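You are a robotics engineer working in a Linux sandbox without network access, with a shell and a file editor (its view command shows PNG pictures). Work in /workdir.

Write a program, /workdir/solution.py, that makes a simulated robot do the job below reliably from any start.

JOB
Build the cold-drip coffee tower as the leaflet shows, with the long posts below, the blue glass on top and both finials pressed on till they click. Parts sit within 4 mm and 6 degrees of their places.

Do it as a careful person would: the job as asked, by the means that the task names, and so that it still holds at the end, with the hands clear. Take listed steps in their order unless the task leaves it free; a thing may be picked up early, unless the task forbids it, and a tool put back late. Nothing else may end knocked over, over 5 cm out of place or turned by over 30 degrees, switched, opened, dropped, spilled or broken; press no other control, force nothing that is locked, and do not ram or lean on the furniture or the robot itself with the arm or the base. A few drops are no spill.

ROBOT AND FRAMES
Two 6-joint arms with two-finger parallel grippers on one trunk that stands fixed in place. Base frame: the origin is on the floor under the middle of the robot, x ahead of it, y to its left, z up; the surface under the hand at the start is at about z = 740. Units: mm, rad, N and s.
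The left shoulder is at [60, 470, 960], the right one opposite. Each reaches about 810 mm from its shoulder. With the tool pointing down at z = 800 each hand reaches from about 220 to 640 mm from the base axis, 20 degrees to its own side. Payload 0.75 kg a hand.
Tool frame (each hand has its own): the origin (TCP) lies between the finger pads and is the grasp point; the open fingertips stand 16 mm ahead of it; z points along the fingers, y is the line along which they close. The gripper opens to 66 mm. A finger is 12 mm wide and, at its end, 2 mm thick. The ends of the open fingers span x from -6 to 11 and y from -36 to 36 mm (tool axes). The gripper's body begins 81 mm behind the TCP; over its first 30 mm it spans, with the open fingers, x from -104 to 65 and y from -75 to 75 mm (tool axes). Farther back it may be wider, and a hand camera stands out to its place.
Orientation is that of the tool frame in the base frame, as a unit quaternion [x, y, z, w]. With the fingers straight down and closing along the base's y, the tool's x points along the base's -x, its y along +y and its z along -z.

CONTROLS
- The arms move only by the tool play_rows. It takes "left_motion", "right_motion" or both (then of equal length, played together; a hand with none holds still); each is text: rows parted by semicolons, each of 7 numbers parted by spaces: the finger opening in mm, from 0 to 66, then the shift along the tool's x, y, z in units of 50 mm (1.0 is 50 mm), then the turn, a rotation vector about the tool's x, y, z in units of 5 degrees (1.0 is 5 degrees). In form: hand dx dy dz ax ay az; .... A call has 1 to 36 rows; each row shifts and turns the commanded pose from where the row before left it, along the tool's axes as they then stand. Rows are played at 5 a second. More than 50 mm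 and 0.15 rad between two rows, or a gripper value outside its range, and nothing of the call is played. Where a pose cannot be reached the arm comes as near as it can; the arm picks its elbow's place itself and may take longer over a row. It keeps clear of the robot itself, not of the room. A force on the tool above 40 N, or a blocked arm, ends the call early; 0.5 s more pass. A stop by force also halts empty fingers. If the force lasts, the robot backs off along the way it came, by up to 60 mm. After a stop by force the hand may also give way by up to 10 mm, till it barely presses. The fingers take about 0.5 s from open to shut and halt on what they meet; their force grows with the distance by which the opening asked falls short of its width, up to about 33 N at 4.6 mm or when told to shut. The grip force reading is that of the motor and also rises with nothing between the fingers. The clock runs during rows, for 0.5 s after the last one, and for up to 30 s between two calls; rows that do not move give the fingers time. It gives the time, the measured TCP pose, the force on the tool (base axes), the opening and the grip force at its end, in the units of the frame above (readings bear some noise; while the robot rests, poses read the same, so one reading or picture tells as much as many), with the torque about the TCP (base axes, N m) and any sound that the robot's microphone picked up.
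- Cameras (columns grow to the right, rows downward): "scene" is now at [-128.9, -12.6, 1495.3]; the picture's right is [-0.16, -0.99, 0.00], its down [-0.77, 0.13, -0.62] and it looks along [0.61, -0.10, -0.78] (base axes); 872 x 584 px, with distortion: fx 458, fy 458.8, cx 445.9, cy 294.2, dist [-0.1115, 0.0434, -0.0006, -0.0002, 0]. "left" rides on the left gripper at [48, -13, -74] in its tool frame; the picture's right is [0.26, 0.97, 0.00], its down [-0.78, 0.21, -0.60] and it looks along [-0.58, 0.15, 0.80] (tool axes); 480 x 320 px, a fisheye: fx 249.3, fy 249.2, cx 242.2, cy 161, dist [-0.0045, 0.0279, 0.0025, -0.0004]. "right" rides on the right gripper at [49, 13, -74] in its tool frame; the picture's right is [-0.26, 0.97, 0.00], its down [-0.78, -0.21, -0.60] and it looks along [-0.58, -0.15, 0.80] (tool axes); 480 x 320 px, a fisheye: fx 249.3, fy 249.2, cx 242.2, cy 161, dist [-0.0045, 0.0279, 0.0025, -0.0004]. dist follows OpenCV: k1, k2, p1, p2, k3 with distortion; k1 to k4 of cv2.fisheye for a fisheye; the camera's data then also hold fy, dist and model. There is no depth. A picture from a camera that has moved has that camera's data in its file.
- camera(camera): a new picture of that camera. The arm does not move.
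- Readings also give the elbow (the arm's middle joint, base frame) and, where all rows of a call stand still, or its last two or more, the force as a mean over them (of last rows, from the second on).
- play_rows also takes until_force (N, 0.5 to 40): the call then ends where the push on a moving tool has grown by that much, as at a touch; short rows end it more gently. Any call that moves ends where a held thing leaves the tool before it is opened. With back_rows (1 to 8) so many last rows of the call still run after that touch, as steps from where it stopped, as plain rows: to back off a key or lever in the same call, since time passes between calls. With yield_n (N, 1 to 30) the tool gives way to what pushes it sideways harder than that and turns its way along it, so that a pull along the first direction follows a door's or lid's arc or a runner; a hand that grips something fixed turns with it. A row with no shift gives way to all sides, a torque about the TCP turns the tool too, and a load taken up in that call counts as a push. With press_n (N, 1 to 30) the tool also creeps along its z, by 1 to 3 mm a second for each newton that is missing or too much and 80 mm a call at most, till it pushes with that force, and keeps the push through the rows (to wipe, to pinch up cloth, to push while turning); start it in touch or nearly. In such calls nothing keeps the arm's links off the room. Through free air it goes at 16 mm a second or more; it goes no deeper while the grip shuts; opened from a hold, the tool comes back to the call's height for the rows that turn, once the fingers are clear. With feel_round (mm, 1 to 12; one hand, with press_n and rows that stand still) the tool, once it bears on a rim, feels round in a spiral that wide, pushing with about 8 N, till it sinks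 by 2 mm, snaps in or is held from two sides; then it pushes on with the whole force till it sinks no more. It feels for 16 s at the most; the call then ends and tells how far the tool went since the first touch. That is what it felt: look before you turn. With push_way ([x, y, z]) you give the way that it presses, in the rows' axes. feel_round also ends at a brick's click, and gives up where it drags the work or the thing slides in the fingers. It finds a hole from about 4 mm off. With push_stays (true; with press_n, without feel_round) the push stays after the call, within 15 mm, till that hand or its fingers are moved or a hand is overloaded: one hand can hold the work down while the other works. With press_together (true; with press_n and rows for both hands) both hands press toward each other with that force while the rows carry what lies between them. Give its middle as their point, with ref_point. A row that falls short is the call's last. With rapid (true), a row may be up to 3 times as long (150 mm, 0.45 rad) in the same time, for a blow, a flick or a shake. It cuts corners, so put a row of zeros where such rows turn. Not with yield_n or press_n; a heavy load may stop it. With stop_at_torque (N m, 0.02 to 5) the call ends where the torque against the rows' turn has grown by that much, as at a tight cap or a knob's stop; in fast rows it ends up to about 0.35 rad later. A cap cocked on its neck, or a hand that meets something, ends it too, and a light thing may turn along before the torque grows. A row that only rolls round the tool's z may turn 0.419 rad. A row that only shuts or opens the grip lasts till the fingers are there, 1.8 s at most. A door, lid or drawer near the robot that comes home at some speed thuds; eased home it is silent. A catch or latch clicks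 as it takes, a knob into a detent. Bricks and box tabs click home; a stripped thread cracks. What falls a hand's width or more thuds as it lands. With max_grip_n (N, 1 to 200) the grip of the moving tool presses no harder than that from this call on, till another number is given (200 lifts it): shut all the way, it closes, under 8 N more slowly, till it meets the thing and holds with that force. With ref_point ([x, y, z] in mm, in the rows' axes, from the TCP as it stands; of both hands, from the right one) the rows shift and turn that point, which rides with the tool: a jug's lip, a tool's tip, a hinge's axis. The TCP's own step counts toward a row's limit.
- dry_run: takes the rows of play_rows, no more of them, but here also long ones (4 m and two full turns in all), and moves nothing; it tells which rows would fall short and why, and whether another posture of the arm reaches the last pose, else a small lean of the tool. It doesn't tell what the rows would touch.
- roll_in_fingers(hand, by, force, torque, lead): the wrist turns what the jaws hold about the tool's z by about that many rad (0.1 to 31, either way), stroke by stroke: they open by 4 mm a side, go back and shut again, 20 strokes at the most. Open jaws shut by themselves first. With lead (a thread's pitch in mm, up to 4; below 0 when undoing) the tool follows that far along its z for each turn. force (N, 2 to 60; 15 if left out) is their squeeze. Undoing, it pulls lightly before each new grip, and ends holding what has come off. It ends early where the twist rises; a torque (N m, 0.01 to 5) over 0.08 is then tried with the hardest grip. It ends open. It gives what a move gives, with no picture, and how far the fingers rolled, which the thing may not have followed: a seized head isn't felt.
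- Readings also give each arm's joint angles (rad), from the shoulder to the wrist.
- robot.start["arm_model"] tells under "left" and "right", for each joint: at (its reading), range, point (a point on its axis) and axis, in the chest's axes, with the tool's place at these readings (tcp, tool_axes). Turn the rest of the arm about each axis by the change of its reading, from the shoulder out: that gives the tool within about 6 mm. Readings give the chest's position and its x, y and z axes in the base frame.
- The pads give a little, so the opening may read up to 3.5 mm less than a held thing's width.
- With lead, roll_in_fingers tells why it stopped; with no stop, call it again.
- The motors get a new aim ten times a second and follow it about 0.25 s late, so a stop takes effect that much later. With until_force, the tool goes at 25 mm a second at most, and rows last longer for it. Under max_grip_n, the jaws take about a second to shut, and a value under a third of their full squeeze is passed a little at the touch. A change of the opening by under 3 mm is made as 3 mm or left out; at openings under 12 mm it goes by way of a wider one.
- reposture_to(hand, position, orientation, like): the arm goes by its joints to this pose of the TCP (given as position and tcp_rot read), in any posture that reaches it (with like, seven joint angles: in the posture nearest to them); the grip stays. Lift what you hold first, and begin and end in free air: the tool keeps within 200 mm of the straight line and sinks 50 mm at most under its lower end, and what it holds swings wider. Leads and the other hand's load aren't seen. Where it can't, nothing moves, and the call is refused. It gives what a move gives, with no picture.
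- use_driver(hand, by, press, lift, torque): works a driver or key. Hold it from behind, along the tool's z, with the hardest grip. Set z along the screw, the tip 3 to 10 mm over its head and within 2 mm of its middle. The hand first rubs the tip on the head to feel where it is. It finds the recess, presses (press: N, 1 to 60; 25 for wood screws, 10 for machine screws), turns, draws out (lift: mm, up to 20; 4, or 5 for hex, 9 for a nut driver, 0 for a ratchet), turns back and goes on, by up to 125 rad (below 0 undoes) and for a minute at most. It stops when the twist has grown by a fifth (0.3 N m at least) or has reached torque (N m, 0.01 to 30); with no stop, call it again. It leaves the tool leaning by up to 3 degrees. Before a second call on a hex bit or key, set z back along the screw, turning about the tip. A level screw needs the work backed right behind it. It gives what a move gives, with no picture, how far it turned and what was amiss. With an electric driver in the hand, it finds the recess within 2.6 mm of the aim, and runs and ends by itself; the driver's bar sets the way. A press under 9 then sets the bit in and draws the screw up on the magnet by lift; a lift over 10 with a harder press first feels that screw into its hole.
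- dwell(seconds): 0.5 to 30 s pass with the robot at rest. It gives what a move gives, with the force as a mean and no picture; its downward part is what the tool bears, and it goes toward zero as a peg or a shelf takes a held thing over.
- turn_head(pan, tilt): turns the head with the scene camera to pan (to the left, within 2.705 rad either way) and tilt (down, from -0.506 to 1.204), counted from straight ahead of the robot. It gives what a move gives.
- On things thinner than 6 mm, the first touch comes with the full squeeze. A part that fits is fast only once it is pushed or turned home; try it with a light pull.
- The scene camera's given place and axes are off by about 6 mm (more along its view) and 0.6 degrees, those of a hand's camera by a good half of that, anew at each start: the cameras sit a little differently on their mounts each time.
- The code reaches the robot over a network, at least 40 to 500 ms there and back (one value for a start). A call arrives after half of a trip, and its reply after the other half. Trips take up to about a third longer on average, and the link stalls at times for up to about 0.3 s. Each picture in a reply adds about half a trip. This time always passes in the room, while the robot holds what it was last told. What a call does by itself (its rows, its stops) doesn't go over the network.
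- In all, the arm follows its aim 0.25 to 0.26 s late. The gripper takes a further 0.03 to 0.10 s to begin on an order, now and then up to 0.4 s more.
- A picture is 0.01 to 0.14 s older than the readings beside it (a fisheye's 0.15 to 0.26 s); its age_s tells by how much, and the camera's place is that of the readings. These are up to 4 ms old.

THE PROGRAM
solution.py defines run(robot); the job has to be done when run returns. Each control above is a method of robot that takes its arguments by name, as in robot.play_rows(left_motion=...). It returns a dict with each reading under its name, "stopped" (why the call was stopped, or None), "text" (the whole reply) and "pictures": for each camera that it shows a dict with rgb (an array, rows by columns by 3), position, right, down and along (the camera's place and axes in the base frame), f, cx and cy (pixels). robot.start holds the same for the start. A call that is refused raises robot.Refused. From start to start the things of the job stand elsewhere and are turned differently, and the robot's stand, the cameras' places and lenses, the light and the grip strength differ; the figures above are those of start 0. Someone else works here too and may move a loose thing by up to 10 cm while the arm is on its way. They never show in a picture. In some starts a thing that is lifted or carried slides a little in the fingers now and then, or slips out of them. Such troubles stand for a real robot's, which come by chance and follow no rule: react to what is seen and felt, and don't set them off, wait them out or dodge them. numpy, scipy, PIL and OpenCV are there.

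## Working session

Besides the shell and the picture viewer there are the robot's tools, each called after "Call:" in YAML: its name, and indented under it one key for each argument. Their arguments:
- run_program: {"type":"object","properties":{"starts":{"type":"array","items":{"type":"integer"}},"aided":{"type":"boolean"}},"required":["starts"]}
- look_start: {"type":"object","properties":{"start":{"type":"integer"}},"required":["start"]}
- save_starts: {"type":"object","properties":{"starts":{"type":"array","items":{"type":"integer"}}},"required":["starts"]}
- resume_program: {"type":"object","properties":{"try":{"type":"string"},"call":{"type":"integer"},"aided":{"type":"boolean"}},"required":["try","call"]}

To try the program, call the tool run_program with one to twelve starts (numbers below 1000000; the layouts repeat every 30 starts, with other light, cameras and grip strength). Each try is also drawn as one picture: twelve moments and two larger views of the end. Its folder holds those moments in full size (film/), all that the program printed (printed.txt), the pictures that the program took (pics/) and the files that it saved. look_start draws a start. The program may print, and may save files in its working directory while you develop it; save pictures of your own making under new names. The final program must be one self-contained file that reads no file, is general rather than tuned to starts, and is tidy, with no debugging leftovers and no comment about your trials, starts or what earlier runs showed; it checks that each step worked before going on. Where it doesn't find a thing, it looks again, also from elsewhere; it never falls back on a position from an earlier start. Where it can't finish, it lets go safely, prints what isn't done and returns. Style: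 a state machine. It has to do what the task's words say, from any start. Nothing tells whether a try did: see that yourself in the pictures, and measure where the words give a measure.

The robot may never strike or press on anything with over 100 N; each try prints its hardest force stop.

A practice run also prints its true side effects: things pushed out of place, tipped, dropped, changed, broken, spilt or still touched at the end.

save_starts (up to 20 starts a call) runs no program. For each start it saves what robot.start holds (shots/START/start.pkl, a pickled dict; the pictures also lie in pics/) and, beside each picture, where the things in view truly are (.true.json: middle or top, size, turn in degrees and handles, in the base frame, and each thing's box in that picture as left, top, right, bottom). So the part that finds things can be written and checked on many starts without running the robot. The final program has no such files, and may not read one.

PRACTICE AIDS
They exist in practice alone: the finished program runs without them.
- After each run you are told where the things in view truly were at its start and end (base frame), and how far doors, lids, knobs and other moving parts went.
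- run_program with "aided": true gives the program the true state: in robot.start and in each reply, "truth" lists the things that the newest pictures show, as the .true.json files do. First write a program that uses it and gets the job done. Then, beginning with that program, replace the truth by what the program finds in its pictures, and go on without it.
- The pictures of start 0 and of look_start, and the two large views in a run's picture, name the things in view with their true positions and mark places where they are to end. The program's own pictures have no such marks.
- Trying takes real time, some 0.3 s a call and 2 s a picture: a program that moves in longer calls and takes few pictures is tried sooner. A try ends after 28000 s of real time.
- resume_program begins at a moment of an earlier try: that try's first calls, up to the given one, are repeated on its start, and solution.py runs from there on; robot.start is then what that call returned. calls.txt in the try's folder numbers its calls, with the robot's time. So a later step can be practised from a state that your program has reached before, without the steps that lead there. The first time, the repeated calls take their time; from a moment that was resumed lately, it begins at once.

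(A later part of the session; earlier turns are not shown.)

Call:
run_program:
  starts: [92,93,94,95,96,97,98,99,100,101,102,103]

```text
start 92: the program ran to its end; ended at 697 s after 397 calls; force stops 0; side effects: none; picture: runs/059_start92/film.png
truly, at the start (base frame, mm): iron tower base middle [450.0, -196.0, 759.0], turned -18.0 degrees; long post middle [532.0, 155.0, 817.0], turned -84.0 degrees; short post middle [543.0, 55.0, 797.0], turned -84.0 degrees; wooden bridge middle [263.0, 50.0, 746.0], turned -93.0 degrees; long post middle [538.0, 105.0, 817.0], turned -84.0 degrees; short post middle [549.0, 6.0, 797.0], turned -84.0 degrees; wooden bridge middle [428.0, 84.0, 746.0], turned -87.0 degrees; small carafe middle [240.0, -469.0, 778.0], turned 84.0 degrees; amber brewing glass middle [540.0, -321.0, 769.0], turned -90.0 degrees; stemmed filter middle [628.0, -129.0, 774.0], turned 171.0 degrees; blue water glass middle [494.0, -500.0, 780.0], turned -103.0 degrees; wooden lid middle [326.0, -345.0, 755.0], turned -66.0 degrees; brass finial middle [253.0, -258.0, 752.0], turned -6.0 degrees; brass finial middle [251.0, -172.0, 752.0], turned -61.0 degrees; peg board middle [541.0, 80.0, 752.0], turned -84.0 degrees
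truly, at the end (base frame, mm): iron tower base middle [450.0, -196.0, 759.0], turned -18.0 degrees; long post middle [515.0, -216.0, 827.0], turned -137.0 degrees; short post middle [515.0, -216.0, 924.0], turned -95.0 degrees; wooden bridge middle [451.0, -196.0, 871.0], turned 163.0 degrees; long post middle [385.0, -175.0, 827.0], turned -167.0 degrees; short post middle [385.0, -175.0, 924.0], turned -84.0 degrees; wooden bridge middle [450.0, -196.0, 954.0], turned 163.0 degrees; small carafe middle [449.0, -196.0, 798.0], turned -23.0 degrees; amber brewing glass middle [450.0, -197.0, 886.0], turned -71.0 degrees; stemmed filter middle [449.0, -198.0, 895.0], turned -177.0 degrees; blue water glass middle [450.0, -196.0, 980.0], turned -66.0 degrees; wooden lid middle [450.0, -196.0, 1028.0], turned -89.0 degrees; brass finial middle [515.0, -216.0, 973.0], turned -78.0 degrees; brass finial middle [385.0, -175.0, 973.0], turned -56.0 degrees; juice beaker middle [345.0, 705.0, 773.0], turned -90.0 degrees; strainer cone middle [450.0, 745.0, 774.0], turned -90.0 degrees
the tower is built

start 93: the program ran to its end; ended at 770 s after 465 calls; force stops 0; side effects: none; picture: runs/059_start93/film.png
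truly, at the start (base frame, mm): iron tower base middle [464.0, -76.0, 759.0], turned -99.0 degrees; long post middle [652.0, 257.0, 817.0], turned -116.0 degrees; short post middle [609.0, 166.0, 797.0], turned -116.0 degrees; wooden bridge middle [305.0, -99.0, 746.0], turned -79.0 degrees; long post middle [630.0, 212.0, 817.0], turned -116.0 degrees; short post middle [587.0, 121.0, 797.0], turned -116.0 degrees; wooden bridge middle [390.0, 194.0, 746.0], turned -129.0 degrees; small carafe middle [414.0, -465.0, 778.0], turned -100.0 degrees; amber brewing glass middle [560.0, -432.0, 769.0], turned 72.0 degrees; stemmed filter middle [400.0, -223.0, 774.0], turned -1.0 degrees; blue water glass middle [599.0, -181.0, 780.0], turned -73.0 degrees; wooden lid middle [334.0, -370.0, 755.0], turned -122.0 degrees; brass finial middle [632.0, -114.0, 752.0], turned -92.0 degrees; brass finial middle [344.0, 50.0, 752.0], turned -169.0 degrees; juice beaker middle [395.0, 805.0, 773.0], turned -90.0 degrees; strainer cone middle [500.0, 845.0, 774.0], turned -90.0 degrees
truly, at the end (base frame, mm): iron tower base middle [464.0, -76.0, 759.0], turned -99.0 degrees; long post middle [454.0, -143.0, 827.0], turned -85.0 degrees; short post middle [455.0, -143.0, 924.0], turned -89.0 degrees; wooden bridge middle [465.0, -76.0, 871.0], turned -99.0 degrees; long post middle [475.0, -8.0, 827.0], turned -143.0 degrees; short post middle [475.0, -8.0, 924.0], turned -134.0 degrees; wooden bridge middle [464.0, -75.0, 954.0], turned -99.0 degrees; small carafe middle [464.0, -75.0, 798.0], turned -57.0 degrees; amber brewing glass middle [465.0, -77.0, 886.0], turned 111.0 degrees; stemmed filter middle [466.0, -76.0, 895.0], turned -2.0 degrees; blue water glass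 middle [464.0, -75.0, 980.0], turned -57.0 degrees; wooden lid middle [465.0, -75.0, 1028.0], turned 162.0 degrees; brass finial middle [455.0, -143.0, 973.0], turned -90.0 degrees; brass finial middle [475.0, -8.0, 973.0], turned 169.0 degrees; juice beaker middle [395.0, 805.0, 773.0], turned -90.0 degrees
trouble: the right arm stopped: stopped in row 5 (right hand): the held thing left the tool; the commanded pose is now the measured one
trouble: the right arm stopped: stopped in row 5 (right hand): the held thing left the tool; the commanded pose is now the measured one
trouble: the short post is not seen in the fingers
trouble: the right arm stopped: stopped in row 6 (right hand): the held thing left the tool; the commanded pose is now the measured one
trouble: the right arm stopped: stopped in row 5 (right hand): the held thing left the tool; the commanded pose is now the measured one
the tower is built

start 94: the program ran to its end; ended at 776 s after 476 calls; force stops 0; side effects: none; picture: runs/059_start94/film.png
truly, at the start (base frame, mm): iron tower base middle [436.0, -151.0, 759.0], turned -94.0 degrees; long post middle [407.0, 208.0, 817.0], turned -59.0 degrees; short post middle [459.0, 122.0, 797.0], turned -59.0 degrees; wooden bridge middle [290.0, -87.0, 746.0], turned -90.0 degrees; long post middle [433.0, 165.0, 817.0], turned -59.0 degrees; short post middle [485.0, 79.0, 797.0], turned -59.0 degrees; wooden bridge middle [631.0, 153.0, 746.0], turned -64.0 degrees; small carafe middle [578.0, -216.0, 778.0], turned 96.0 degrees; amber brewing glass middle [515.0, -503.0, 769.0], turned 147.0 degrees; stemmed filter middle [293.0, 121.0, 774.0], turned 4.0 degrees; blue water glass middle [344.0, -324.0, 780.0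], turned 134.0 degrees; wooden lid middle [550.0, -385.0, 755.0], turned 78.0 degrees; brass finial middle [306.0, 240.0, 752.0], turned -98.0 degrees; brass finial middle [331.0, -208.0, 752.0], turned -173.0 degrees; peg board middle [446.0, 143.0, 752.0], turned -59.0 degrees
truly, at the end (base frame, mm): iron tower base middle [436.0, -151.0, 759.0], turned -94.0 degrees; long post middle [441.0, -83.0, 827.0], turned -52.0 degrees; short post middle [432.0, -219.0, 924.0], turned -87.0 degrees; wooden bridge middle [436.0, -152.0, 871.0], turned -94.0 degrees; long post middle [432.0, -219.0, 827.0], turned -70.0 degrees; short post middle [441.0, -84.0, 924.0], turned -70.0 degrees; wooden bridge middle [436.0, -151.0, 954.0], turned -94.0 degrees; small carafe middle [437.0, -151.0, 798.0], turned 111.0 degrees; amber brewing glass middle [437.0, -151.0, 886.0], turned -168.0 degrees; stemmed filter middle [437.0, -150.0, 895.0], turned -22.0 degrees; blue water glass middle [436.0, -150.0, 980.0], turned 149.0 degrees; wooden lid middle [437.0, -150.0, 1028.0], turned 110.0 degrees; brass finial middle [432.0, -219.0, 973.0], turned -142.0 degrees; brass finial middle [441.0, -84.0, 973.0], turned 163.0 degrees; juice beaker middle [395.0, 805.0, 773.0], turned -90.0 degrees
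trouble: the carafe is not home
the tower is built

start 95: the program ran to its end; ended at 684 s after 374 calls; force stops 0; side effects: none; picture: runs/059_start95/film.png
truly, at the start (base frame, mm): iron tower base middle [395.0, -21.0, 759.0], turned 38.0 degrees; long post middle [560.0, 210.0, 817.0], turned -73.0 degrees; short post middle [590.0, 115.0, 797.0], turned -73.0 degrees; wooden bridge middle [265.0, 199.0, 746.0], turned -77.0 degrees; long post middle [575.0, 163.0, 817.0], turned -73.0 degrees; short post middle [604.0, 67.0, 797.0], turned -73.0 degrees; wooden bridge middle [385.0, 245.0, 746.0], turned -99.0 degrees; small carafe middle [339.0, -453.0, 778.0], turned 122.0 degrees; amber brewing glass middle [409.0, -291.0, 769.0], turned -44.0 degrees; stemmed filter middle [299.0, -304.0, 774.0], turned 169.0 degrees; blue water glass middle [517.0, -177.0, 780.0], turned 174.0 degrees; wooden lid middle [236.0, -181.0, 755.0], turned -50.0 degrees; brass finial middle [235.0, 39.0, 752.0], turned 99.0 degrees; brass finial middle [569.0, -16.0, 752.0], turned 87.0 degrees; peg board middle [582.0, 139.0, 752.0], turned -73.0 degrees
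truly, at the end (base frame, mm): iron tower base middle [395.0, -21.0, 759.0], turned 38.0 degrees; long post middle [449.0, 21.0, 827.0], turned -91.0 degrees; short post middle [342.0, -63.0, 924.0], turned -99.0 degrees; wooden bridge middle [395.0, -22.0, 871.0], turned -142.0 degrees; long post middle [342.0, -63.0, 827.0], turned -105.0 degrees; short post middle [449.0, 21.0, 924.0], turned -88.0 degrees; wooden bridge middle [395.0, -20.0, 954.0], turned -142.0 degrees; small carafe middle [395.0, -20.0, 798.0], turned 167.0 degrees; amber brewing glass middle [396.0, -22.0, 886.0], turned -24.0 degrees; stemmed filter middle [396.0, -21.0, 895.0], turned -175.0 degrees; blue water glass middle [396.0, -20.0, 980.0], turned -165.0 degrees; wooden lid middle [397.0, -20.0, 1028.0], turned -101.0 degrees; brass finial middle [342.0, -63.0, 973.0], turned 30.0 degrees; brass finial middle [449.0, 21.0, 973.0], turned 84.0 degrees
the tower is built

start 96: the program ran to its end; ended at 851 s after 440 calls; force stops 0; side effects: none; picture: runs/059_start96/film.png
truly, at the start (base frame, mm): iron tower base middle [517.0, -118.0, 759.0], turned -83.0 degrees; long post middle [583.0, 222.0, 817.0], turned -74.0 degrees; short post middle [611.0, 126.0, 797.0], turned -74.0 degrees; wooden bridge middle [335.0, 99.0, 746.0], turned 92.0 degrees; long post middle [597.0, 174.0, 817.0], turned -74.0 degrees; short post middle [625.0, 78.0, 797.0], turned -74.0 degrees; wooden bridge middle [466.0, 130.0, 746.0], turned -103.0 degrees; small carafe middle [490.0, -378.0, 778.0], turned -179.0 degrees; amber brewing glass middle [650.0, -160.0, 769.0], turned -139.0 degrees; stemmed filter middle [374.0, -98.0, 774.0], turned -67.0 degrees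; blue water glass middle [643.0, -253.0, 780.0], turned 98.0 degrees; wooden lid middle [370.0, -486.0, 755.0], turned 87.0 degrees; brass finial middle [410.0, -187.0, 752.0], turned 80.0 degrees; brass finial middle [529.0, -313.0, 752.0], turned -113.0 degrees; juice beaker middle [395.0, 755.0, 773.0], turned -90.0 degrees; auger middle [390.0, 845.0, 778.0], turned -90.0 degrees
truly, at the end (base frame, mm): iron tower base middle [517.0, -118.0, 759.0], turned -83.0 degrees; long post middle [524.0, -185.0, 827.0], turned -141.0 degrees; short post middle [524.0, -185.0, 924.0], turned -136.0 degrees; wooden bridge middle [517.0, -117.0, 871.0], turned 96.0 degrees; long post middle [509.0, -50.0, 827.0], turned -106.0 degrees; short post middle [509.0, -50.0, 924.0], turned -89.0 degrees; wooden bridge middle [518.0, -118.0, 954.0], turned -84.0 degrees; small carafe middle [517.0, -117.0, 798.0], turned -154.0 degrees; amber brewing glass middle [517.0, -117.0, 886.0], turned -89.0 degrees; stemmed filter middle [517.0, -116.0, 895.0], turned -77.0 degrees; blue water glass middle [518.0, -117.0, 980.0], turned 105.0 degrees; wooden lid middle [518.0, -117.0, 1028.0], turned 124.0 degrees; brass finial middle [509.0, -50.0, 973.0], turned 81.0 degrees; brass finial middle [524.0, -185.0, 973.0], turned -100.0 degrees; juice beaker middle [395.0, 755.0, 773.0], turned -90.0 degrees; auger middle [390.0, 845.0, 778.0], turned -90.0 degrees
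the tower is built

start 97: the program ran to its end; ended at 648 s after 391 calls; force stops 0; side effects: none; picture: runs/059_start97/film.png
truly, at the start (base frame, mm): iron tower base middle [550.0, -36.0, 759.0], turned 11.0 degrees; long post middle [562.0, 240.0, 817.0], turned -99.0 degrees; short post middle [545.0, 141.0, 797.0], turned -99.0 degrees; wooden bridge middle [275.0, 154.0, 746.0], turned -82.0 degrees; long post middle [553.0, 190.0, 817.0], turned -99.0 degrees; short post middle [537.0, 92.0, 797.0], turned -99.0 degrees; wooden bridge middle [408.0, 201.0, 746.0], turned -83.0 degrees; small carafe middle [312.0, -6.0, 778.0], turned 89.0 degrees; amber brewing glass middle [562.0, -194.0, 769.0], turned 94.0 degrees; stemmed filter middle [275.0, -243.0, 774.0], turned 83.0 degrees; blue water glass middle [296.0, -123.0, 780.0], turned 50.0 degrees; wooden lid middle [546.0, -366.0, 755.0], turned -119.0 degrees; brass finial middle [459.0, -229.0, 752.0], turned 46.0 degrees; brass finial middle [364.0, -284.0, 752.0], turned 72.0 degrees; peg board middle [549.0, 166.0, 752.0], turned -99.0 degrees; coffee tower leaflet middle [743.0, -357.0, 873.0], turned -92.0 degrees
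truly, at the end (base frame, mm): iron tower base middle [550.0, -36.0, 759.0], turned 11.0 degrees; long post middle [617.0, -23.0, 827.0], turned -19.0 degrees; short post middle [617.0, -23.0, 924.0], turned -97.0 degrees; wooden bridge middle [551.0, -36.0, 871.0], turned -169.0 degrees; long post middle [483.0, -50.0, 827.0], turned -121.0 degrees; short post middle [483.0, -49.0, 924.0], turned -139.0 degrees; wooden bridge middle [550.0, -35.0, 954.0], turned 11.0 degrees; small carafe middle [550.0, -36.0, 798.0], turned 64.0 degrees; amber brewing glass middle [551.0, -36.0, 886.0], turned 94.0 degrees; stemmed filter middle [552.0, -36.0, 895.0], turned 64.0 degrees; blue water glass middle [550.0, -35.0, 980.0], turned 31.0 degrees; wooden lid middle [550.0, -35.0, 1028.0], turned -89.0 degrees; brass finial middle [617.0, -23.0, 973.0], turned 70.0 degrees; brass finial middle [483.0, -49.0, 973.0], turned 90.0 degrees; juice beaker middle [345.0, 805.0, 773.0], turned -90.0 degrees
the tower is built

start 98: the program ran to its end; ended at 1058 s after 457 calls; force stops 0; side effects: none; picture: runs/059_start98/film.png
truly, at the start (base frame, mm): iron tower base middle [421.0, -69.0, 759.0], turned -6.0 degrees; long post middle [483.0, 239.0, 817.0], turned -95.0 degrees; short post middle [475.0, 140.0, 797.0], turned -95.0 degrees; wooden bridge middle [283.0, 296.0, 746.0], turned -125.0 degrees; long post middle [479.0, 190.0, 817.0], turned -95.0 degrees; short post middle [471.0, 90.0, 797.0], turned -95.0 degrees; wooden bridge middle [603.0, 67.0, 746.0], turned 66.0 degrees; small carafe middle [379.0, -274.0, 778.0], turned -9.0 degrees; amber brewing glass middle [590.0, -154.0, 769.0], turned -89.0 degrees; stemmed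 filter middle [279.0, -152.0, 774.0], turned 96.0 degrees; blue water glass middle [578.0, -311.0, 780.0], turned -95.0 degrees; wooden lid middle [266.0, -346.0, 755.0], turned -24.0 degrees; brass finial middle [369.0, 123.0, 752.0], turned 21.0 degrees; brass finial middle [204.0, -191.0, 752.0], turned -51.0 degrees; peg board middle [477.0, 165.0, 752.0], turned -95.0 degrees
truly, at the end (base frame, mm): iron tower base middle [421.0, -69.0, 759.0], turned -6.0 degrees; long post middle [353.0, -62.0, 827.0], turned -120.0 degrees; short post middle [488.0, -77.0, 924.0], turned -123.0 degrees; wooden bridge middle [420.0, -69.0, 871.0], turned -6.0 degrees; long post middle [488.0, -77.0, 827.0], turned -43.0 degrees; short post middle [353.0, -62.0, 924.0], turned -108.0 degrees; wooden bridge middle [420.0, -69.0, 955.0], turned -7.0 degrees; small carafe middle [421.0, -68.0, 798.0], turned 9.0 degrees; amber brewing glass middle [421.0, -70.0, 886.0], turned -77.0 degrees; blue water glass middle [578.0, -311.0, 780.0], turned -95.0 degrees; wooden lid middle [266.0, -346.0, 755.0], turned -24.0 degrees; brass finial middle [488.0, -77.0, 973.0], turned 6.0 degrees; brass finial middle [204.0, -191.0, 752.0], turned -51.0 degrees; juice beaker middle [345.0, 805.0, 773.0], turned -90.0 degrees
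trouble: the finial is not where it was
trouble: the finial is not where it was
trouble: cannot find the finial
trouble: cannot find the finial
not done: finial, blue glass, lid

start 99: the program ran to its end; ended at 726 s after 432 calls; force stops 0; side effects: none; picture: runs/059_start99/film.png
truly, at the start (base frame, mm): iron tower base middle [575.0, -122.0, 759.0], turned 4.0 degrees; long post middle [712.0, 161.0, 817.0], turned -130.0 degrees; short post middle [648.0, 84.0, 797.0], turned -130.0 degrees; wooden bridge middle [372.0, 84.0, 746.0], turned 104.0 degrees; long post middle [680.0, 122.0, 817.0], turned -130.0 degrees; short post middle [616.0, 45.0, 797.0], turned -130.0 degrees; wooden bridge middle [487.0, 115.0, 746.0], turned -91.0 degrees; small carafe middle [461.0, -533.0, 778.0], turned 89.0 degrees; amber brewing glass middle [506.0, -390.0, 769.0], turned 50.0 degrees; stemmed filter middle [485.0, -242.0, 774.0], turned 23.0 degrees; blue water glass middle [379.0, -340.0, 780.0], turned 125.0 degrees; wooden lid middle [609.0, -420.0, 755.0], turned -168.0 degrees; brass finial middle [332.0, -61.0, 752.0], turned 170.0 degrees; brass finial middle [458.0, -2.0, 752.0], turned -171.0 degrees; peg board middle [664.0, 103.0, 752.0], turned -130.0 degrees
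truly, at the end (base frame, mm): iron tower base middle [575.0, -122.0, 759.0], turned 4.0 degrees; long post middle [507.0, -126.0, 827.0], turned -146.0 degrees; short post middle [643.0, -117.0, 924.0], turned 178.0 degrees; wooden bridge middle [576.0, -121.0, 871.0], turned 4.0 degrees; long post middle [643.0, -117.0, 827.0], turned 173.0 degrees; short post middle [507.0, -127.0, 924.0], turned -122.0 degrees; wooden bridge middle [575.0, -121.0, 954.0], turned -176.0 degrees; small carafe middle [575.0, -122.0, 798.0], turned 153.0 degrees; amber brewing glass middle [577.0, -120.0, 886.0], turned 84.0 degrees; stemmed filter middle [576.0, -121.0, 895.0], turned 44.0 degrees; blue water glass middle [575.0, -121.0, 980.0], turned 127.0 degrees; wooden lid middle [574.0, -120.0, 1028.0], turned -145.0 degrees; brass finial middle [643.0, -117.0, 973.0], turned 139.0 degrees; brass finial middle [507.0, -127.0, 973.0], turned -174.0 degrees; juice beaker middle [445.0, 755.0, 773.0], turned -90.0 degrees
the tower is built

start 100: the program ran to its end; ended at 846 s after 481 calls; force stops 0; side effects: none; picture: runs/059_start100/film.png
truly, at the start (base frame, mm): iron tower base middle [577.0, -231.0, 759.0], turned -67.0 degrees; long post middle [635.0, 201.0, 817.0], turned -125.0 degrees; short post middle [578.0, 119.0, 797.0], turned -125.0 degrees; wooden bridge middle [375.0, 10.0, 746.0], turned 87.0 degrees; long post middle [606.0, 160.0, 817.0], turned -125.0 degrees; short post middle [549.0, 78.0, 797.0], turned -125.0 degrees; wooden bridge middle [395.0, 262.0, 746.0], turned 138.0 degrees; small carafe middle [501.0, -393.0, 778.0], turned -82.0 degrees; amber brewing glass middle [379.0, -377.0, 769.0], turned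 31.0 degrees; stemmed filter middle [618.0, -50.0, 774.0], turned -88.0 degrees; blue water glass middle [508.0, -489.0, 780.0], turned -146.0 degrees; wooden lid middle [428.0, -268.0, 755.0], turned 145.0 degrees; brass finial middle [447.0, -172.0, 752.0], turned -65.0 degrees; brass finial middle [352.0, -207.0, 752.0], turned -44.0 degrees; juice beaker middle [445.0, 755.0, 773.0], turned -90.0 degrees; auger middle [440.0, 845.0, 778.0], turned -90.0 degrees
truly, at the end (base frame, mm): iron tower base middle [577.0, -231.0, 759.0], turned -67.0 degrees; long post middle [604.0, -293.0, 827.0], turned 148.0 degrees; short post middle [604.0, -293.0, 924.0], turned 174.0 degrees; wooden bridge middle [576.0, -232.0, 871.0], turned -67.0 degrees; long post middle [550.0, -169.0, 827.0], turned 156.0 degrees; short post middle [550.0, -169.0, 924.0], turned -124.0 degrees; wooden bridge middle [576.0, -231.0, 954.0], turned 113.0 degrees; small carafe middle [577.0, -232.0, 798.0], turned -47.0 degrees; amber brewing glass middle [577.0, -231.0, 886.0], turned 36.0 degrees; stemmed filter middle [576.0, -232.0, 895.0], turned -95.0 degrees; blue water glass middle [577.0, -231.0, 980.0], turned -118.0 degrees; wooden lid middle [577.0, -232.0, 1028.0], turned 138.0 degrees; brass finial middle [550.0, -169.0, 973.0], turned -88.0 degrees; brass finial middle [604.0, -293.0, 973.0], turned -68.0 degrees; juice beaker middle [445.0, 755.0, 773.0], turned -90.0 degrees
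the tower is built

start 101: the program ran to its end; ended at 932 s after 438 calls; force stops 0; side effects: none; picture: runs/059_start101/film.png
truly, at the start (base frame, mm): iron tower base middle [609.0, -75.0, 759.0], turned -180.0 degrees; long post middle [553.0, 219.0, 817.0], turned -73.0 degrees; short post middle [583.0, 123.0, 797.0], turned -73.0 degrees; wooden bridge middle [299.0, 176.0, 746.0], turned -49.0 degrees; long post middle [568.0, 171.0, 817.0], turned -73.0 degrees; short post middle [598.0, 76.0, 797.0], turned -73.0 degrees; wooden bridge middle [335.0, -18.0, 746.0], turned 173.0 degrees; small carafe middle [467.0, -502.0, 778.0], turned 59.0 degrees; amber brewing glass middle [505.0, -236.0, 769.0], turned 93.0 degrees; stemmed filter middle [342.0, -212.0, 774.0], turned 143.0 degrees; blue water glass middle [608.0, -216.0, 780.0], turned -133.0 degrees; wooden lid middle [419.0, -259.0, 755.0], turned -101.0 degrees; brass finial middle [366.0, -146.0, 752.0], turned -144.0 degrees; brass finial middle [259.0, -302.0, 752.0], turned -177.0 degrees; peg board middle [576.0, 147.0, 752.0], turned -73.0 degrees
truly, at the end (base frame, mm): iron tower base middle [609.0, -75.0, 759.0], turned -180.0 degrees; long post middle [677.0, -75.0, 827.0], turned -110.0 degrees; short post middle [677.0, -75.0, 924.0], turned -137.0 degrees; wooden bridge middle [608.0, -75.0, 954.0], turned -180.0 degrees; long post middle [541.0, -76.0, 827.0], turned -145.0 degrees; short post middle [541.0, -76.0, 924.0], turned -132.0 degrees; wooden bridge middle [610.0, -75.0, 871.0], turned -179.0 degrees; small carafe middle [609.0, -75.0, 798.0], turned 90.0 degrees; amber brewing glass middle [610.0, -76.0, 886.0], turned 81.0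 degrees; stemmed filter middle [609.0, -77.0, 895.0], turned 138.0 degrees; blue water glass middle [608.0, -76.0, 980.0], turned 173.0 degrees; wooden lid middle [608.0, -75.0, 1028.0], turned -95.0 degrees; brass finial middle [677.0, -75.0, 973.0], turned -162.0 degrees; brass finial middle [541.0, -76.0, 973.0], turned 75.0 degrees; juice beaker middle [395.0, 755.0, 773.0], turned -90.0 degrees; auger middle [390.0, 845.0, 778.0], turned -90.0 degrees
trouble: the bridge is not where it was
the tower is built

start 102: the program ran to its end; ended at 830 s after 455 calls; force stops 0; side effects: none; picture: runs/059_start102/film.png
truly, at the start (base frame, mm): iron tower base middle [527.0, -82.0, 759.0], turned -175.0 degrees; long post middle [674.0, 125.0, 817.0], turned -91.0 degrees; short post middle [672.0, 25.0, 797.0], turned -91.0 degrees; wooden bridge middle [342.0, 156.0, 746.0], turned -96.0 degrees; long post middle [673.0, 75.0, 817.0], turned -91.0 degrees; short post middle [671.0, -25.0, 797.0], turned -91.0 degrees; wooden bridge middle [502.0, 110.0, 746.0], turned -73.0 degrees; small carafe middle [384.0, -283.0, 778.0], turned -5.0 degrees; amber brewing glass middle [621.0, -405.0, 769.0], turned -112.0 degrees; stemmed filter middle [355.0, -106.0, 774.0], turned -95.0 degrees; blue water glass middle [436.0, -415.0, 780.0], turned -90.0 degrees; wooden lid middle [527.0, -236.0, 755.0], turned -102.0 degrees; brass finial middle [342.0, -12.0, 752.0], turned -35.0 degrees; brass finial middle [591.0, -273.0, 752.0], turned -99.0 degrees
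truly, at the end (base frame, mm): iron tower base middle [527.0, -82.0, 759.0], turned -175.0 degrees; long post middle [594.0, -77.0, 827.0], turned -157.0 degrees; short post middle [459.0, -88.0, 924.0], turned -119.0 degrees; wooden bridge middle [527.0, -82.0, 871.0], turned -175.0 degrees; long post middle [459.0, -88.0, 827.0], turned -127.0 degrees; short post middle [595.0, -77.0, 924.0], turned -137.0 degrees; wooden bridge middle [527.0, -82.0, 954.0], turned -175.0 degrees; small carafe middle [526.0, -83.0, 798.0], turned 6.0 degrees; amber brewing glass middle [527.0, -83.0, 886.0], turned -81.0 degrees; stemmed filter middle [527.0, -83.0, 895.0], turned -108.0 degrees; blue water glass middle [528.0, -82.0, 980.0], turned -58.0 degrees; wooden lid middle [527.0, -82.0, 1028.0], turned -85.0 degrees; brass finial middle [595.0, -77.0, 973.0], turned -61.0 degrees; brass finial middle [459.0, -88.0, 973.0], turned -76.0 degrees; juice beaker middle [445.0, 805.0, 773.0], turned -90.0 degrees
trouble: the right arm stopped: stopped in row 5 (right hand): the held thing left the tool; the commanded pose is now the measured one
the tower is built

start 103: the program ran to its end; ended at 874 s after 494 calls; force stops 0; side effects: none; picture: runs/059_start103/film.png
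truly, at the start (base frame, mm): iron tower base middle [458.0, -266.0, 759.0], turned -92.0 degrees; long post middle [558.0, 113.0, 817.0], turned -106.0 degrees; short post middle [530.0, 17.0, 797.0], turned -106.0 degrees; wooden bridge middle [228.0, 123.0, 746.0], turned -94.0 degrees; long post middle [544.0, 65.0, 817.0], turned -106.0 degrees; short post middle [517.0, -31.0, 797.0], turned -106.0 degrees; wooden bridge middle [393.0, 145.0, 746.0], turned -92.0 degrees; small carafe middle [547.0, -473.0, 778.0], turned 98.0 degrees; amber brewing glass middle [312.0, -219.0, 769.0], turned -85.0 degrees; stemmed filter middle [237.0, -357.0, 774.0], turned -131.0 degrees; blue water glass middle [589.0, -344.0, 780.0], turned 48.0 degrees; wooden lid middle [430.0, -446.0, 755.0], turned -101.0 degrees; brass finial middle [348.0, -344.0, 752.0], turned 122.0 degrees; juice beaker middle [345.0, 755.0, 773.0], turned -90.0 degrees; strainer cone middle [450.0, 795.0, 774.0], turned -90.0 degrees; auger middle [340.0, 845.0, 778.0], turned -90.0 degrees
truly, at the end (base frame, mm): iron tower base middle [458.0, -266.0, 759.0], turned -92.0 degrees; long post middle [455.0, -334.0, 827.0], turned -164.0 degrees; short post middle [455.0, -335.0, 924.0], turned -131.0 degrees; wooden bridge middle [457.0, -267.0, 954.0], turned 88.0 degrees; long post middle [460.0, -198.0, 827.0], turned -135.0 degrees; short post middle [460.0, -199.0, 924.0], turned -117.0 degrees; wooden bridge middle [458.0, -266.0, 871.0], turned -92.0 degrees; small carafe middle [458.0, -266.0, 798.0], turned 125.0 degrees; amber brewing glass middle [457.0, -267.0, 886.0], turned -105.0 degrees; stemmed filter middle [457.0, -268.0, 895.0], turned -144.0 degrees; blue water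 glass middle [457.0, -267.0, 980.0], turned 16.0 degrees; wooden lid middle [457.0, -268.0, 1028.0], turned -85.0 degrees; brass finial middle [460.0, -199.0, 973.0], turned 94.0 degrees; brass finial middle [455.0, -335.0, 973.0], turned -20.0 degrees; juice beaker middle [345.0, 755.0, 773.0], turned -90.0 degrees; strainer cone middle [450.0, 795.0, 774.0], turned -90.0 degrees
trouble: the long post does not go in
the tower is built
```

```bash
cd /workdir; cat ov.py | head -30; ls runs/059_start98 runs/059_start98/pics | head -20; ls runs/059_start98/pics | grep png | tail -75 | tr '\n' ' '; cat src/45_world.py
```

```text
import sys,glob,cv2,numpy as np
# ov.py run cols scale n1 n2 ...   (rN = raw picture)
d=sorted(glob.glob('/workdir/runs/%03d_start%s'%(int(sys.argv[1].split('_')[0]),(sys.argv[1].split('_')+['*'])[1])))[0];cols=int(sys.argv[2]);sc=float(sys.argv[3]);ims=[]
for n in sys.argv[4:]:
    if n[0]=='r':
        f=[f for f in sorted(glob.glob(d+'/pics/*.png')) if '/000_' not in f][::-1][[int(f[-7:-4]) for f in sorted(glob.glob(d+'/dump/v*.pkl'))][::-1].index(int(n[1:]))];im=cv2.imread(f)
        if 'scene' not in f: im=cv2.resize((255*(im[::-1,::-1]/255.)**.8).astype(np.uint8),None,fx=2,fy=2,interpolation=cv2.INTER_CUBIC)
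    elif n[0]=='f': im=cv2.imread(sorted(glob.glob(d+'/film/*'))[int(n[1:])])
    else: im=cv2.imread(d+'/ov/%03d.jpg'%int(n))
    ims.append(cv2.resize(im,(int(960*sc),int(640*sc)),interpolation=cv2.INTER_AREA))
while len(ims)%cols: ims.append(ims[0]*0)
cv2.imwrite('/workdir/pics/a.png',np.vstack([np.hstack(ims[i:i+cols]) for i in range(0,len(ims),cols)]))
runs/059_start98:
calls.txt
film
film.png
pics
printed.txt
solution.py

runs/059_start98/pics:
000_left.json
000_left.png
000_right.json
000_right.png
000_scene.json
000_scene.png
005_scene.json
005_scene.png
008_left.json
008_left.png
010_left.json
376_scene.png 377_scene.png 381_right.png 384_scene.png 386_left.png 388_scene.png 390_right.png 391_scene.png 393_right.png 394_scene.png 396_right.png 397_scene.png 399_left.png 400_scene.png 402_left.png 403_scene.png 405_right.png 406_scene.png 408_right.png 409_scene.png 411_left.png 412_scene.png 414_left.png 415_scene.png 417_left.png 418_scene.png 420_right.png 421_scene.png 423_right.png 424_scene.png 426_right.png 427_scene.png 429_left.png 430_scene.png 432_left.png 433_scene.png 435_left.png 436_scene.png 437_scene.png 439_right.png 442_scene.png 444_left.png 446_scene.png 448_right.png 449_scene.png 451_right.png 452_scene.png 454_right.png 455_scene.png 457_left.png 458_scene.png 460_left.png 461_scene.png 463_right.png 464_scene.png 466_right.png 467_scene.png 469_left.png 470_scene.png 472_left.png 473_scene.png 475_left.png 476_scene.png 478_right.png 479_scene.png 481_right.png 482_scene.png 484_right.png 485_scene.png 487_left.png 488_scene.png 490_left.png 491_scene.png 493_left.png 494_scene.png 
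# ---------------------------------------------------------------- seeing

FEW_POINTS = 12      # with fewer outline points in view, a picture tells nothing about a body
TABLE_AREA = (185, -660), (790, 540)
AGREES = 0.42        # share of a body's outline that has to be found for the body to count as seen
SURE = 0.62          # and the share from which no better pose is looked for
ASTRAY = np.array([3, 3, 5, 0.1, 0.1, 0.05])      # how a part may lean or hang on whatever it has met
TOPPLED = 0.7        # the lean from which a part counts as lying
PROPPED = [lean * DEGREE for lean in (74, 106, 58, 122)]      # leans at which to look for a part that lies against another


def on_table(shift, turn_angle=0.0):
    return np.array([shift, shift, 0, 0, 0, turn_angle])


def anyhow(shift, turn_angle):
    return np.array([shift] * 3 + [turn_angle] * 3)


def table_grid(xs, ys):
    return np.stack(np.meshgrid(xs, ys, [TABLE]), -1)[:, :, 0]


def tilted(kind, lean, count, sweep=2 * np.pi):
    """Poses in which a part with this lean rests on the table's origin, at so many bearings."""
    shape, axes = SHAPES[kind], about_y(lean)
    height = TABLE - (shape.points @ axes[2]).min() * (lean > 0)
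    rest = Pose(height * UP - (axes @ shape.middle) * (1, 1, 0), axes)
    return [Pose(R=about_z(sweep * k / count)) * rest for k in range(count)]


def standing(kind):
    """The poses in which a part may stand."""
    return tilted(kind, 0, *{"base": (18, np.pi), "bridge": (24, np.pi), "board": (48, 2 * np.pi)}.get(kind, (1,)))


def leans_of(kind):
    """The leans at which a round part may lie, or stand on its head."""
    if kind not in BALANCE:
        return []
    _, _, radii, heights = SHAPES[kind].bands.T[:4]
    hull = ConvexHull(np.c_[np.r_[radii, -radii, 0], np.r_[heights, heights, SHAPES[kind].high[2]]])
    leans = []
    for (x, z, _), ends in zip(hull.equations, hull.points[hull.simplices]):
        along = (ends - (0, BALANCE[kind])) @ (z, -x)
        if x > -0.01 and z > -0.9 and along.min() < 0 < along.max() and np.ptp(along) > 12:
            leans.append(np.arctan2(abs(x), -z))
    return leans


def rarity(lean):
    """By how much a pose with this lean has to suit a picture better than an upright one."""
    return 0.04 * (lean > TOPPLED) + 0.14 * (lean > 160 * DEGREE)


class World:
    """The arms, cameras and parts, and the fitting of their models to pictures."""

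    def __init__(self, start):
        self.belief = Belief()
        self.random = np.random.default_rng(0)
        self.arms = [Arm(name, self.belief, start) for name in ("left", "right")]
        self.head = HeadCamera(self.belief)
        self.parts = [Part(kind, self.belief) for kind in (
            "base", "board", "long post", "long post", "short post", "short post", "bridge", "bridge", "blue glass",
            "carafe", "amber glass", "lid", "finial", "finial", "filter")]
        self.base, self.board = self.parts[:2]
        for part, x in zip(self.parts[2:6], PEGS):
            part.put(Pose((x, 0, RACK)), np.array([0.3, 0.3, 0.1, 0.008, 0.008, 0]), self.board)
            part.doubted = False
        self.backdrop = np.array([[2000.0, 0, 0]])        # points on the leaflet and the wall
        self.beyond = cKDTree(self.backdrop)              # spots of the table's plane that are no table
        self.bare_table = None

    @property
    def missing(self):
        return [part for part in self.parts if part.doubted]

    @property
    def floor(self):
        """How low the arms may go: while parts are missing, they keep above them."""
        return TABLE + (170 if self.bare_table is None else 85 if self.missing else 0)

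    def read(self, reply, moved):
        for arm in self.arms:
            arm.read(reply)
        self.belief.forget(moved.slop)
        self.belief.loosen(moved.slop, SLOP)
        self.belief.loosen(moved.offsets, 0.2 * SLOP)

    def other(self, arm):
        return self.arms[arm is self.arms[0]]

    def bodies(self):
        return [part for part in self.parts if part.known] + [finger for arm in self.arms for finger in arm.fingers]

    def screens(self, camera):
        """Balls that stand for whatever of the arms may hide things from this camera."""
        count = len(LINK_RADII)
        return np.vstack([arm.balls(arm.q, arm.opening)[:count + len(HAND_BALLS) * (arm.camera is not camera)]
                          for arm in self.arms])

    def open_view(self, camera, picture):
        view = View(picture)
        camera.register(view)
        view.pose = camera.pose
        eye, table = view.pose.p, table_grid(np.arange(240, 720, 12.0), np.arange(-500, 400, 12.0)).reshape(-1, 3)
        table = table[view.shows(view.pixels(table)) & ~screened(eye, table, self.screens(camera))]
        covered = np.isfinite(cast_all([(body.shape, body.pose) for body in self.bodies()], eye, unit(table - eye))[0])
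        view.balance(table[~covered], np.array([225.0, 222.0, 215.0]) if camera.white is None else camera.white)
        camera.white = view.white
        return view

    def outlines(self, view, camera, wanted, step=3.0):
        bodies = self.bodies()
        view.pose = camera.pose
        return Outlines(view, [(body.shape, body.pose) for body in bodies],
                        [bodies.index(body) for body in wanted], self.screens(camera), step)

    def jump(self, view, camera, wanted, slot):
        """Moves one slot of the belief, within its spread, to where the wanted bodies match the colours best."""
        values, vectors = np.linalg.eigh(self.belief.cov[slot, slot])
        root = vectors * np.sqrt(np.maximum(values, 0))
        lines, bodies, own = self.outlines(view, camera, wanted, 4.0), self.bodies(), camera.motion()
        if len(lines.owner) < FEW_POINTS:
            return
        chosen = np.arange(0, len(lines.owner), 1 + len(lines.owner) // 250)
        motions = {number: (bodies[number].motion() - own)[:, slot] @ root for number in set(lines.owner)}
        rates = np.array([lines.rates[i] @ motions[lines.owner[i]] for i in chosen])
        sizes, vectors = np.linalg.eigh(np.einsum("pik,pil->kl", rates, rates) / len(chosen))
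        sizes = np.sqrt(np.maximum(sizes, 1e-9))
        if sizes.max() < 1.5:
            return
        rates, best, spread = rates @ vectors, np.zeros(len(sizes)), 1.3 * sizes.max()
        for count in (1500, 500, 300, 200, 200):
            tries = best + self.random.normal(size=(count, len(sizes))) * np.minimum(1.3, spread / sizes) * (sizes > 0.7)
            tries[0] = best
            score = lines.match(view, chosen, (rates @ tries.T).transpose(2, 0, 1), min(spread / 2, 8))
            best = tries[(score - 0.004 * (tries ** 2).sum(1)).argmax()]
            if spread < 1.5:
                break
            spread /= 2.8
        self.belief.mean[slot] += root @ vectors @ best

    def evidence(self, view, camera, wanted, reach):
        """What the edges near the outlines say about the belief, and for each body in view the share found."""
        lines, bodies, own = self.outlines(view, camera, wanted), self.bodies(), camera.motion()
        offsets, quality = lines.search(view, reach)
        size = len(self.belief.mean)
        information, pull, shares = np.zeros((size, size)), np.zeros(size), {}
        for number in np.unique(lines.owner):
            body, mine = bodies[number], lines.owner == number
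            if mine.sum() < FEW_POINTS:
                continue
            miss, trust, slack = offsets[mine], lines.trust[mine], lines.slack[mine].mean()
            shares[body] = np.average((np.abs(miss) < 0.45 * reach + 0.1 + slack) & (quality[mine] > 0.2), weights=trust)
            middle = lines.world[mine].mean(0)
            rates = np.c_[np.einsum("pi,pik->pk", lines.normal[mine], lines.rates[mine]) @ lever(middle), 1 + 0 * miss]
            scale = 0.3 * (reach + slack)
            weights = trust * quality[mine] / (1 + (miss / scale) ** 2) / scale ** 2 * 0.5
            shift = 0.5 * body.shape.vague + 0.12 * length(middle - view.pose.p) / view.focal[0]
            fault = np.square(np.r_[anyhow(shift, 0.1 * shift / 30), 0.3 + 0.5 * slack])
            local = rates.T @ (rates * weights[:, None])
            damping = np.linalg.inv(np.eye(7) + local * fault)
            motion = lever(-middle) @ (body.motion() - own)
            information += motion.T @ (damping @ local)[:6, :6] @ motion
            pull += motion.T @ (damping @ rates.T @ (weights * miss))[:6]
        return information, pull, shares

    def fit(self, view, camera, wanted=None):
        """Updates the belief from a view; tells for each body in it the share of its outline that was found."""
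        belief = self.belief
        if wanted is None:
            wanted = [body for body in self.bodies() if body.slot
                      or body.arm.opening > 3 and (body.arm.calibrated or body.arm.camera is camera)]
        prior, cov, shares = belief.mean.copy(), belief.cov, {}
        own = [finger for finger in wanted if finger.kind == "finger" and finger.arm.camera is camera]
        if own:
            self.jump(view, camera, own, camera.error)
        self.jump(view, camera, [body for body in wanted if body not in own and body.slot], camera.slot)
        for body in wanted:
            if body.slot and self.spread(body, view) > 1.2:
                self.jump(view, camera, self.group(body), body.slot)
        for reach, least in ((4.5, 0.3), (3, 0.35), (2, AGREES), (2, AGREES)):
            information, pull, found = self.evidence(view, camera, wanted, reach)
            shares.update(found)
            if min(found.values(), default=1) < least:
                wanted = [body for body in wanted if found.get(body, 1) >= least]
                information, pull, _ = self.evidence(view, camera, wanted, reach)
            cov = np.linalg.solve(np.eye(len(prior)) + belief.cov @ information, belief.cov)
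            belief.mean = prior + cov @ (pull + information @ (belief.mean - prior))
        belief.cov = (cov + cov.T) / 2
        view.pose = camera.pose
        return {body: 0 if body.slot and body.doubted and self.explained(body, view) else share
                for body, share in shares.items()}

    def explained(self, part, view):
        """Whether a part's pose merely covers other parts of the same stuff in a view."""
        eye, skin = view.pose.p, part.pose.out(part.shape.skin)
        others = [other for other in self.parts if other.known and not other.doubted and other not in self.group(part)]
        own, anyway = (cast_all([(body.shape, body.pose) for body in bodies], eye, unit(skin - eye))[1]
                       for bodies in ([part], others))
        return (own == anyway)[own != OTHER].mean() > 0.45

    def seek(self, part, view, camera, share, sigmas):
        """Searches round a part's pose for one that shows more of its outline than this share; tells the best share."""
        belief = self.belief
        best = mean, cov = belief.mean, belief.cov
        for scale, scatter in ((0.5, 0), (1, 0), (0.6, 1), (0.6, 1)):
            belief.mean, belief.cov = mean.copy(), cov.copy()
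            part.loosen(scale * sigmas)
            belief.mean[part.slot] += scatter * self.random.multivariate_normal(
                np.zeros(6), (belief.cov - cov)[part.slot, part.slot], check_valid="ignore")
            found = self.fit(view, camera, self.group(part)).get(part, 0)
            if found > max(share + 0.12, AGREES):
                share, best = found, (belief.mean, belief.cov)
            if share > 0.75:
                break
        belief.mean, belief.cov = best
        view.pose = camera.pose
        return share

    def spread(self, part, view):
        """Roughly how many pixels the part may be off by its own uncertainty."""
        sigmas = np.sqrt(np.abs(np.diag(self.belief.cov)[part.slot]))
        return ((sigmas[:3].max() + sigmas[3:].max() * part.shape.reach) * view.focal[0]
                / length(part.middle - view.pose.p))

    def group(self, part):
        """The part and those that stand on it."""
        return [part] + [rider for rider in self.parts if rider.carrier is part]

    def likely_places(self, part, view, camera, rests, propped):
        """Poses where the picture has the part's colours in a patch of its size, the best first.

        The part rests on the table or on a plate, or is propped up from the table against something.
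        """
        (x0, y0), (x1, y1) = TABLE_AREA
        shape, group = part.shape, self.group(part)
        step = 3.0 if shape.reach < 45 else 5.0
        spots = table_grid(np.arange(x0, x1, step), np.arange(y0, y1, step)).reshape(-1, 3)
        spots = spots[np.isinf(self.beyond.query(spots, distance_upper_bound=4)[0])] - TABLE * UP
        plates = {plate: top for plate, top in ((self.base, PLATE), (self.board, RACK))
                  if plate.known and part.kind in STYLES and not propped}
        for plate, top in plates.items():
            spots[(np.abs(plate.pose.into(spots)) < plate.shape.high)[:, :2].all(1), 2] = top
        colours = view.odds[..., sorted({stuff for member in group for stuff in member.shape.stuffs})].sum(-1)
        middles = spots + rests[0].out(shape.middle)
        pixels = view.pixels(middles)
        size = shape.reach * view.focal[0] / (1.3 * (view.pose.p[2] - TABLE))
        near, around = (view.sample(cv2.blur(colours, (int(k * size) | 1,) * 2), pixels) for k in (1.2, 4))
        keep = np.flatnonzero(view.shows(pixels, -10) & (near > 0.1))
        keep = keep[~screened(view.pose.p, middles[keep] + 10 * UP, self.screens(camera) * (1, 1, 1, 0.8))]
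        taken = cKDTree(np.vstack([self.backdrop] + [other.pose.out(other.shape.skin) for other in self.parts
                                                     if other.known and other not in group and other not in plates]))
        if propped:
            keep = keep[taken.query(middles[keep])[0] < shape.reach]
        if not len(keep):
            return
        skin = np.vstack([shape.skin] + [rider.local.out(rider.shape.skin) for rider in group[1:]])
        spots, probes, scores = spots[keep], skin[self.random.choice(len(skin), 60)], []
        for rest in rests:
            pixels = view.pixels(spots[:, None] + rest.out(probes))
            scores.append(np.where(view.shows(pixels), view.sample(colours, pixels), 0.3).mean(1) - around[keep])
        scores = np.array(scores)
        while scores.max() > 0.2:
            r, s = np.unravel_index(scores.argmax(), scores.shape)
            pose = rests[r].shifted(spots[s])
            alike = [np.trace(rest.R.T @ pose.R) > 2.5 for rest in rests]
            scores[np.ix_(alike, np.linalg.norm(spots - spots[s], axis=1) < 0.3 * shape.reach + 8)] = 0
            gaps = taken.query(pose.out(skin), distance_upper_bound=20)[0]
            if (gaps < 4).mean() < 0.12 and (gaps.min() < 15 or not propped):
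                yield pose

    def find(self, part, view, camera, share, fallen):
        """Searches all of a view for a pose that suits a part clearly better than the believed one, of this share.

        Tells the share of the pose that is then believed. Leaning poses are tried only if the part may have fallen.
        """
        belief, group, close = self.belief, self.group(part), camera is not self.head
        before = best = belief.mean, belief.cov, part.anchor, part.carrier
        record = max(share + 0.08 - (rarity(part.pose.lean) if part.known else 0), 0.6)
        natural = [0] + leans_of(part.kind) * fallen
        for lean in natural + PROPPED * (len(natural) > 1):
            propped = lean not in natural
            rests = tilted(part.kind, lean, 30 if lean < 3 else 1) if lean else standing(part.kind)
            for pose in islice(self.likely_places(part, view, camera, rests, propped), 6 * (record < 0.92 - 0.1 * propped)):
                belief.mean, belief.cov = before[0].copy(), before[1].copy()
                part.put(pose, on_table(5, 0.12 * (len(rests) > 1)) + ASTRAY * (1 if propped else 0.4 * (lean > 0)))
                shares = self.fit(view, camera, group)
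                found, handicap = np.mean(list(shares.values())) if part in shares else 0, rarity(lean) + 0.04 * propped
                if close and fallen and not propped and part.kind in STYLES and 0.35 < found < 0.75:
                    found, handicap = self.seek(part, view, camera, found, 1.5 * ASTRAY), max(handicap, 0.08)
                if found - handicap > record:
                    share, record, best = found, found - handicap, (belief.mean, belief.cov, part.anchor, None)
                if found > 0.85:
                    break
            belief.mean, belief.cov, part.anchor, part.carrier = before
            view.pose = camera.pose
        belief.mean, belief.cov, part.anchor, part.carrier = best
        view.pose = camera.pose
        return share

    def map_table(self, view):
        """Finds from the head's view where the table is bare, and where the leaflet and the wall begin."""
        grid = table_grid(np.arange(180, 1000, 5.0), np.arange(-750, 600, 5.0))
        points, eye = grid.reshape(-1, 3), view.pose.p
        pixels = view.pixels(points)
        parts = [(part.shape, part.pose) for part in self.parts if part.known]
        covered = np.isfinite(cast_all(parts, eye, unit(points - eye))[0]) | screened(eye, points, self.screens(self.head))
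        grey = cv2.GaussianBlur(view.rgb.mean(2), (0, 0), 0.8)
        printed = cv2.dilate(1 - grey / np.maximum(cv2.morphologyEx(grey, cv2.MORPH_CLOSE, np.ones((9, 9))), 1), None)
        white = view.odds[..., TOP] + view.odds[..., STEEL]
        plain = (view.sample(white, pixels) > 0.5) & (view.sample(printed, pixels) < 0.08)
        covered, plain, shown = (a.reshape(grid.shape[:2]).astype(np.uint8) for a in (covered, plain, view.shows(pixels)))
        covered = cv2.dilate(covered, np.ones((7, 7)))
        strange = cv2.morphologyEx((1 - plain) & (1 - covered) & shown, cv2.MORPH_CLOSE, np.ones((17, 17)))
        strange = cv2.morphologyEx(strange, cv2.MORPH_OPEN, np.ones((17, 17)))
        foot = grid[(strange > cv2.erode(strange, np.ones((3, 3)))) & (grid[..., 0] > 480) & (grid[..., 1] > -640)
                    & (grid[..., 1] < 300)][::2]
        self.backdrop = np.vstack([self.backdrop] + [foot + (0.4 * z - 5, 0, z) for z in range(0, 280, 12)])
        self.beyond = cKDTree(np.vstack([self.backdrop, grid[(strange > 0) & (grid[..., 0] > 480)]]))
        bare = cv2.erode((plain | covered) & shown & (1 - strange), np.ones((7, 7)), borderValue=0) > 0
        bare &= (grid[..., 0] > 255) & (grid[..., 0] < 640) & (np.abs(grid[..., 1]) < 500)
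        self.bare_table = grid[::2, ::2][bare[::2, ::2]]
```

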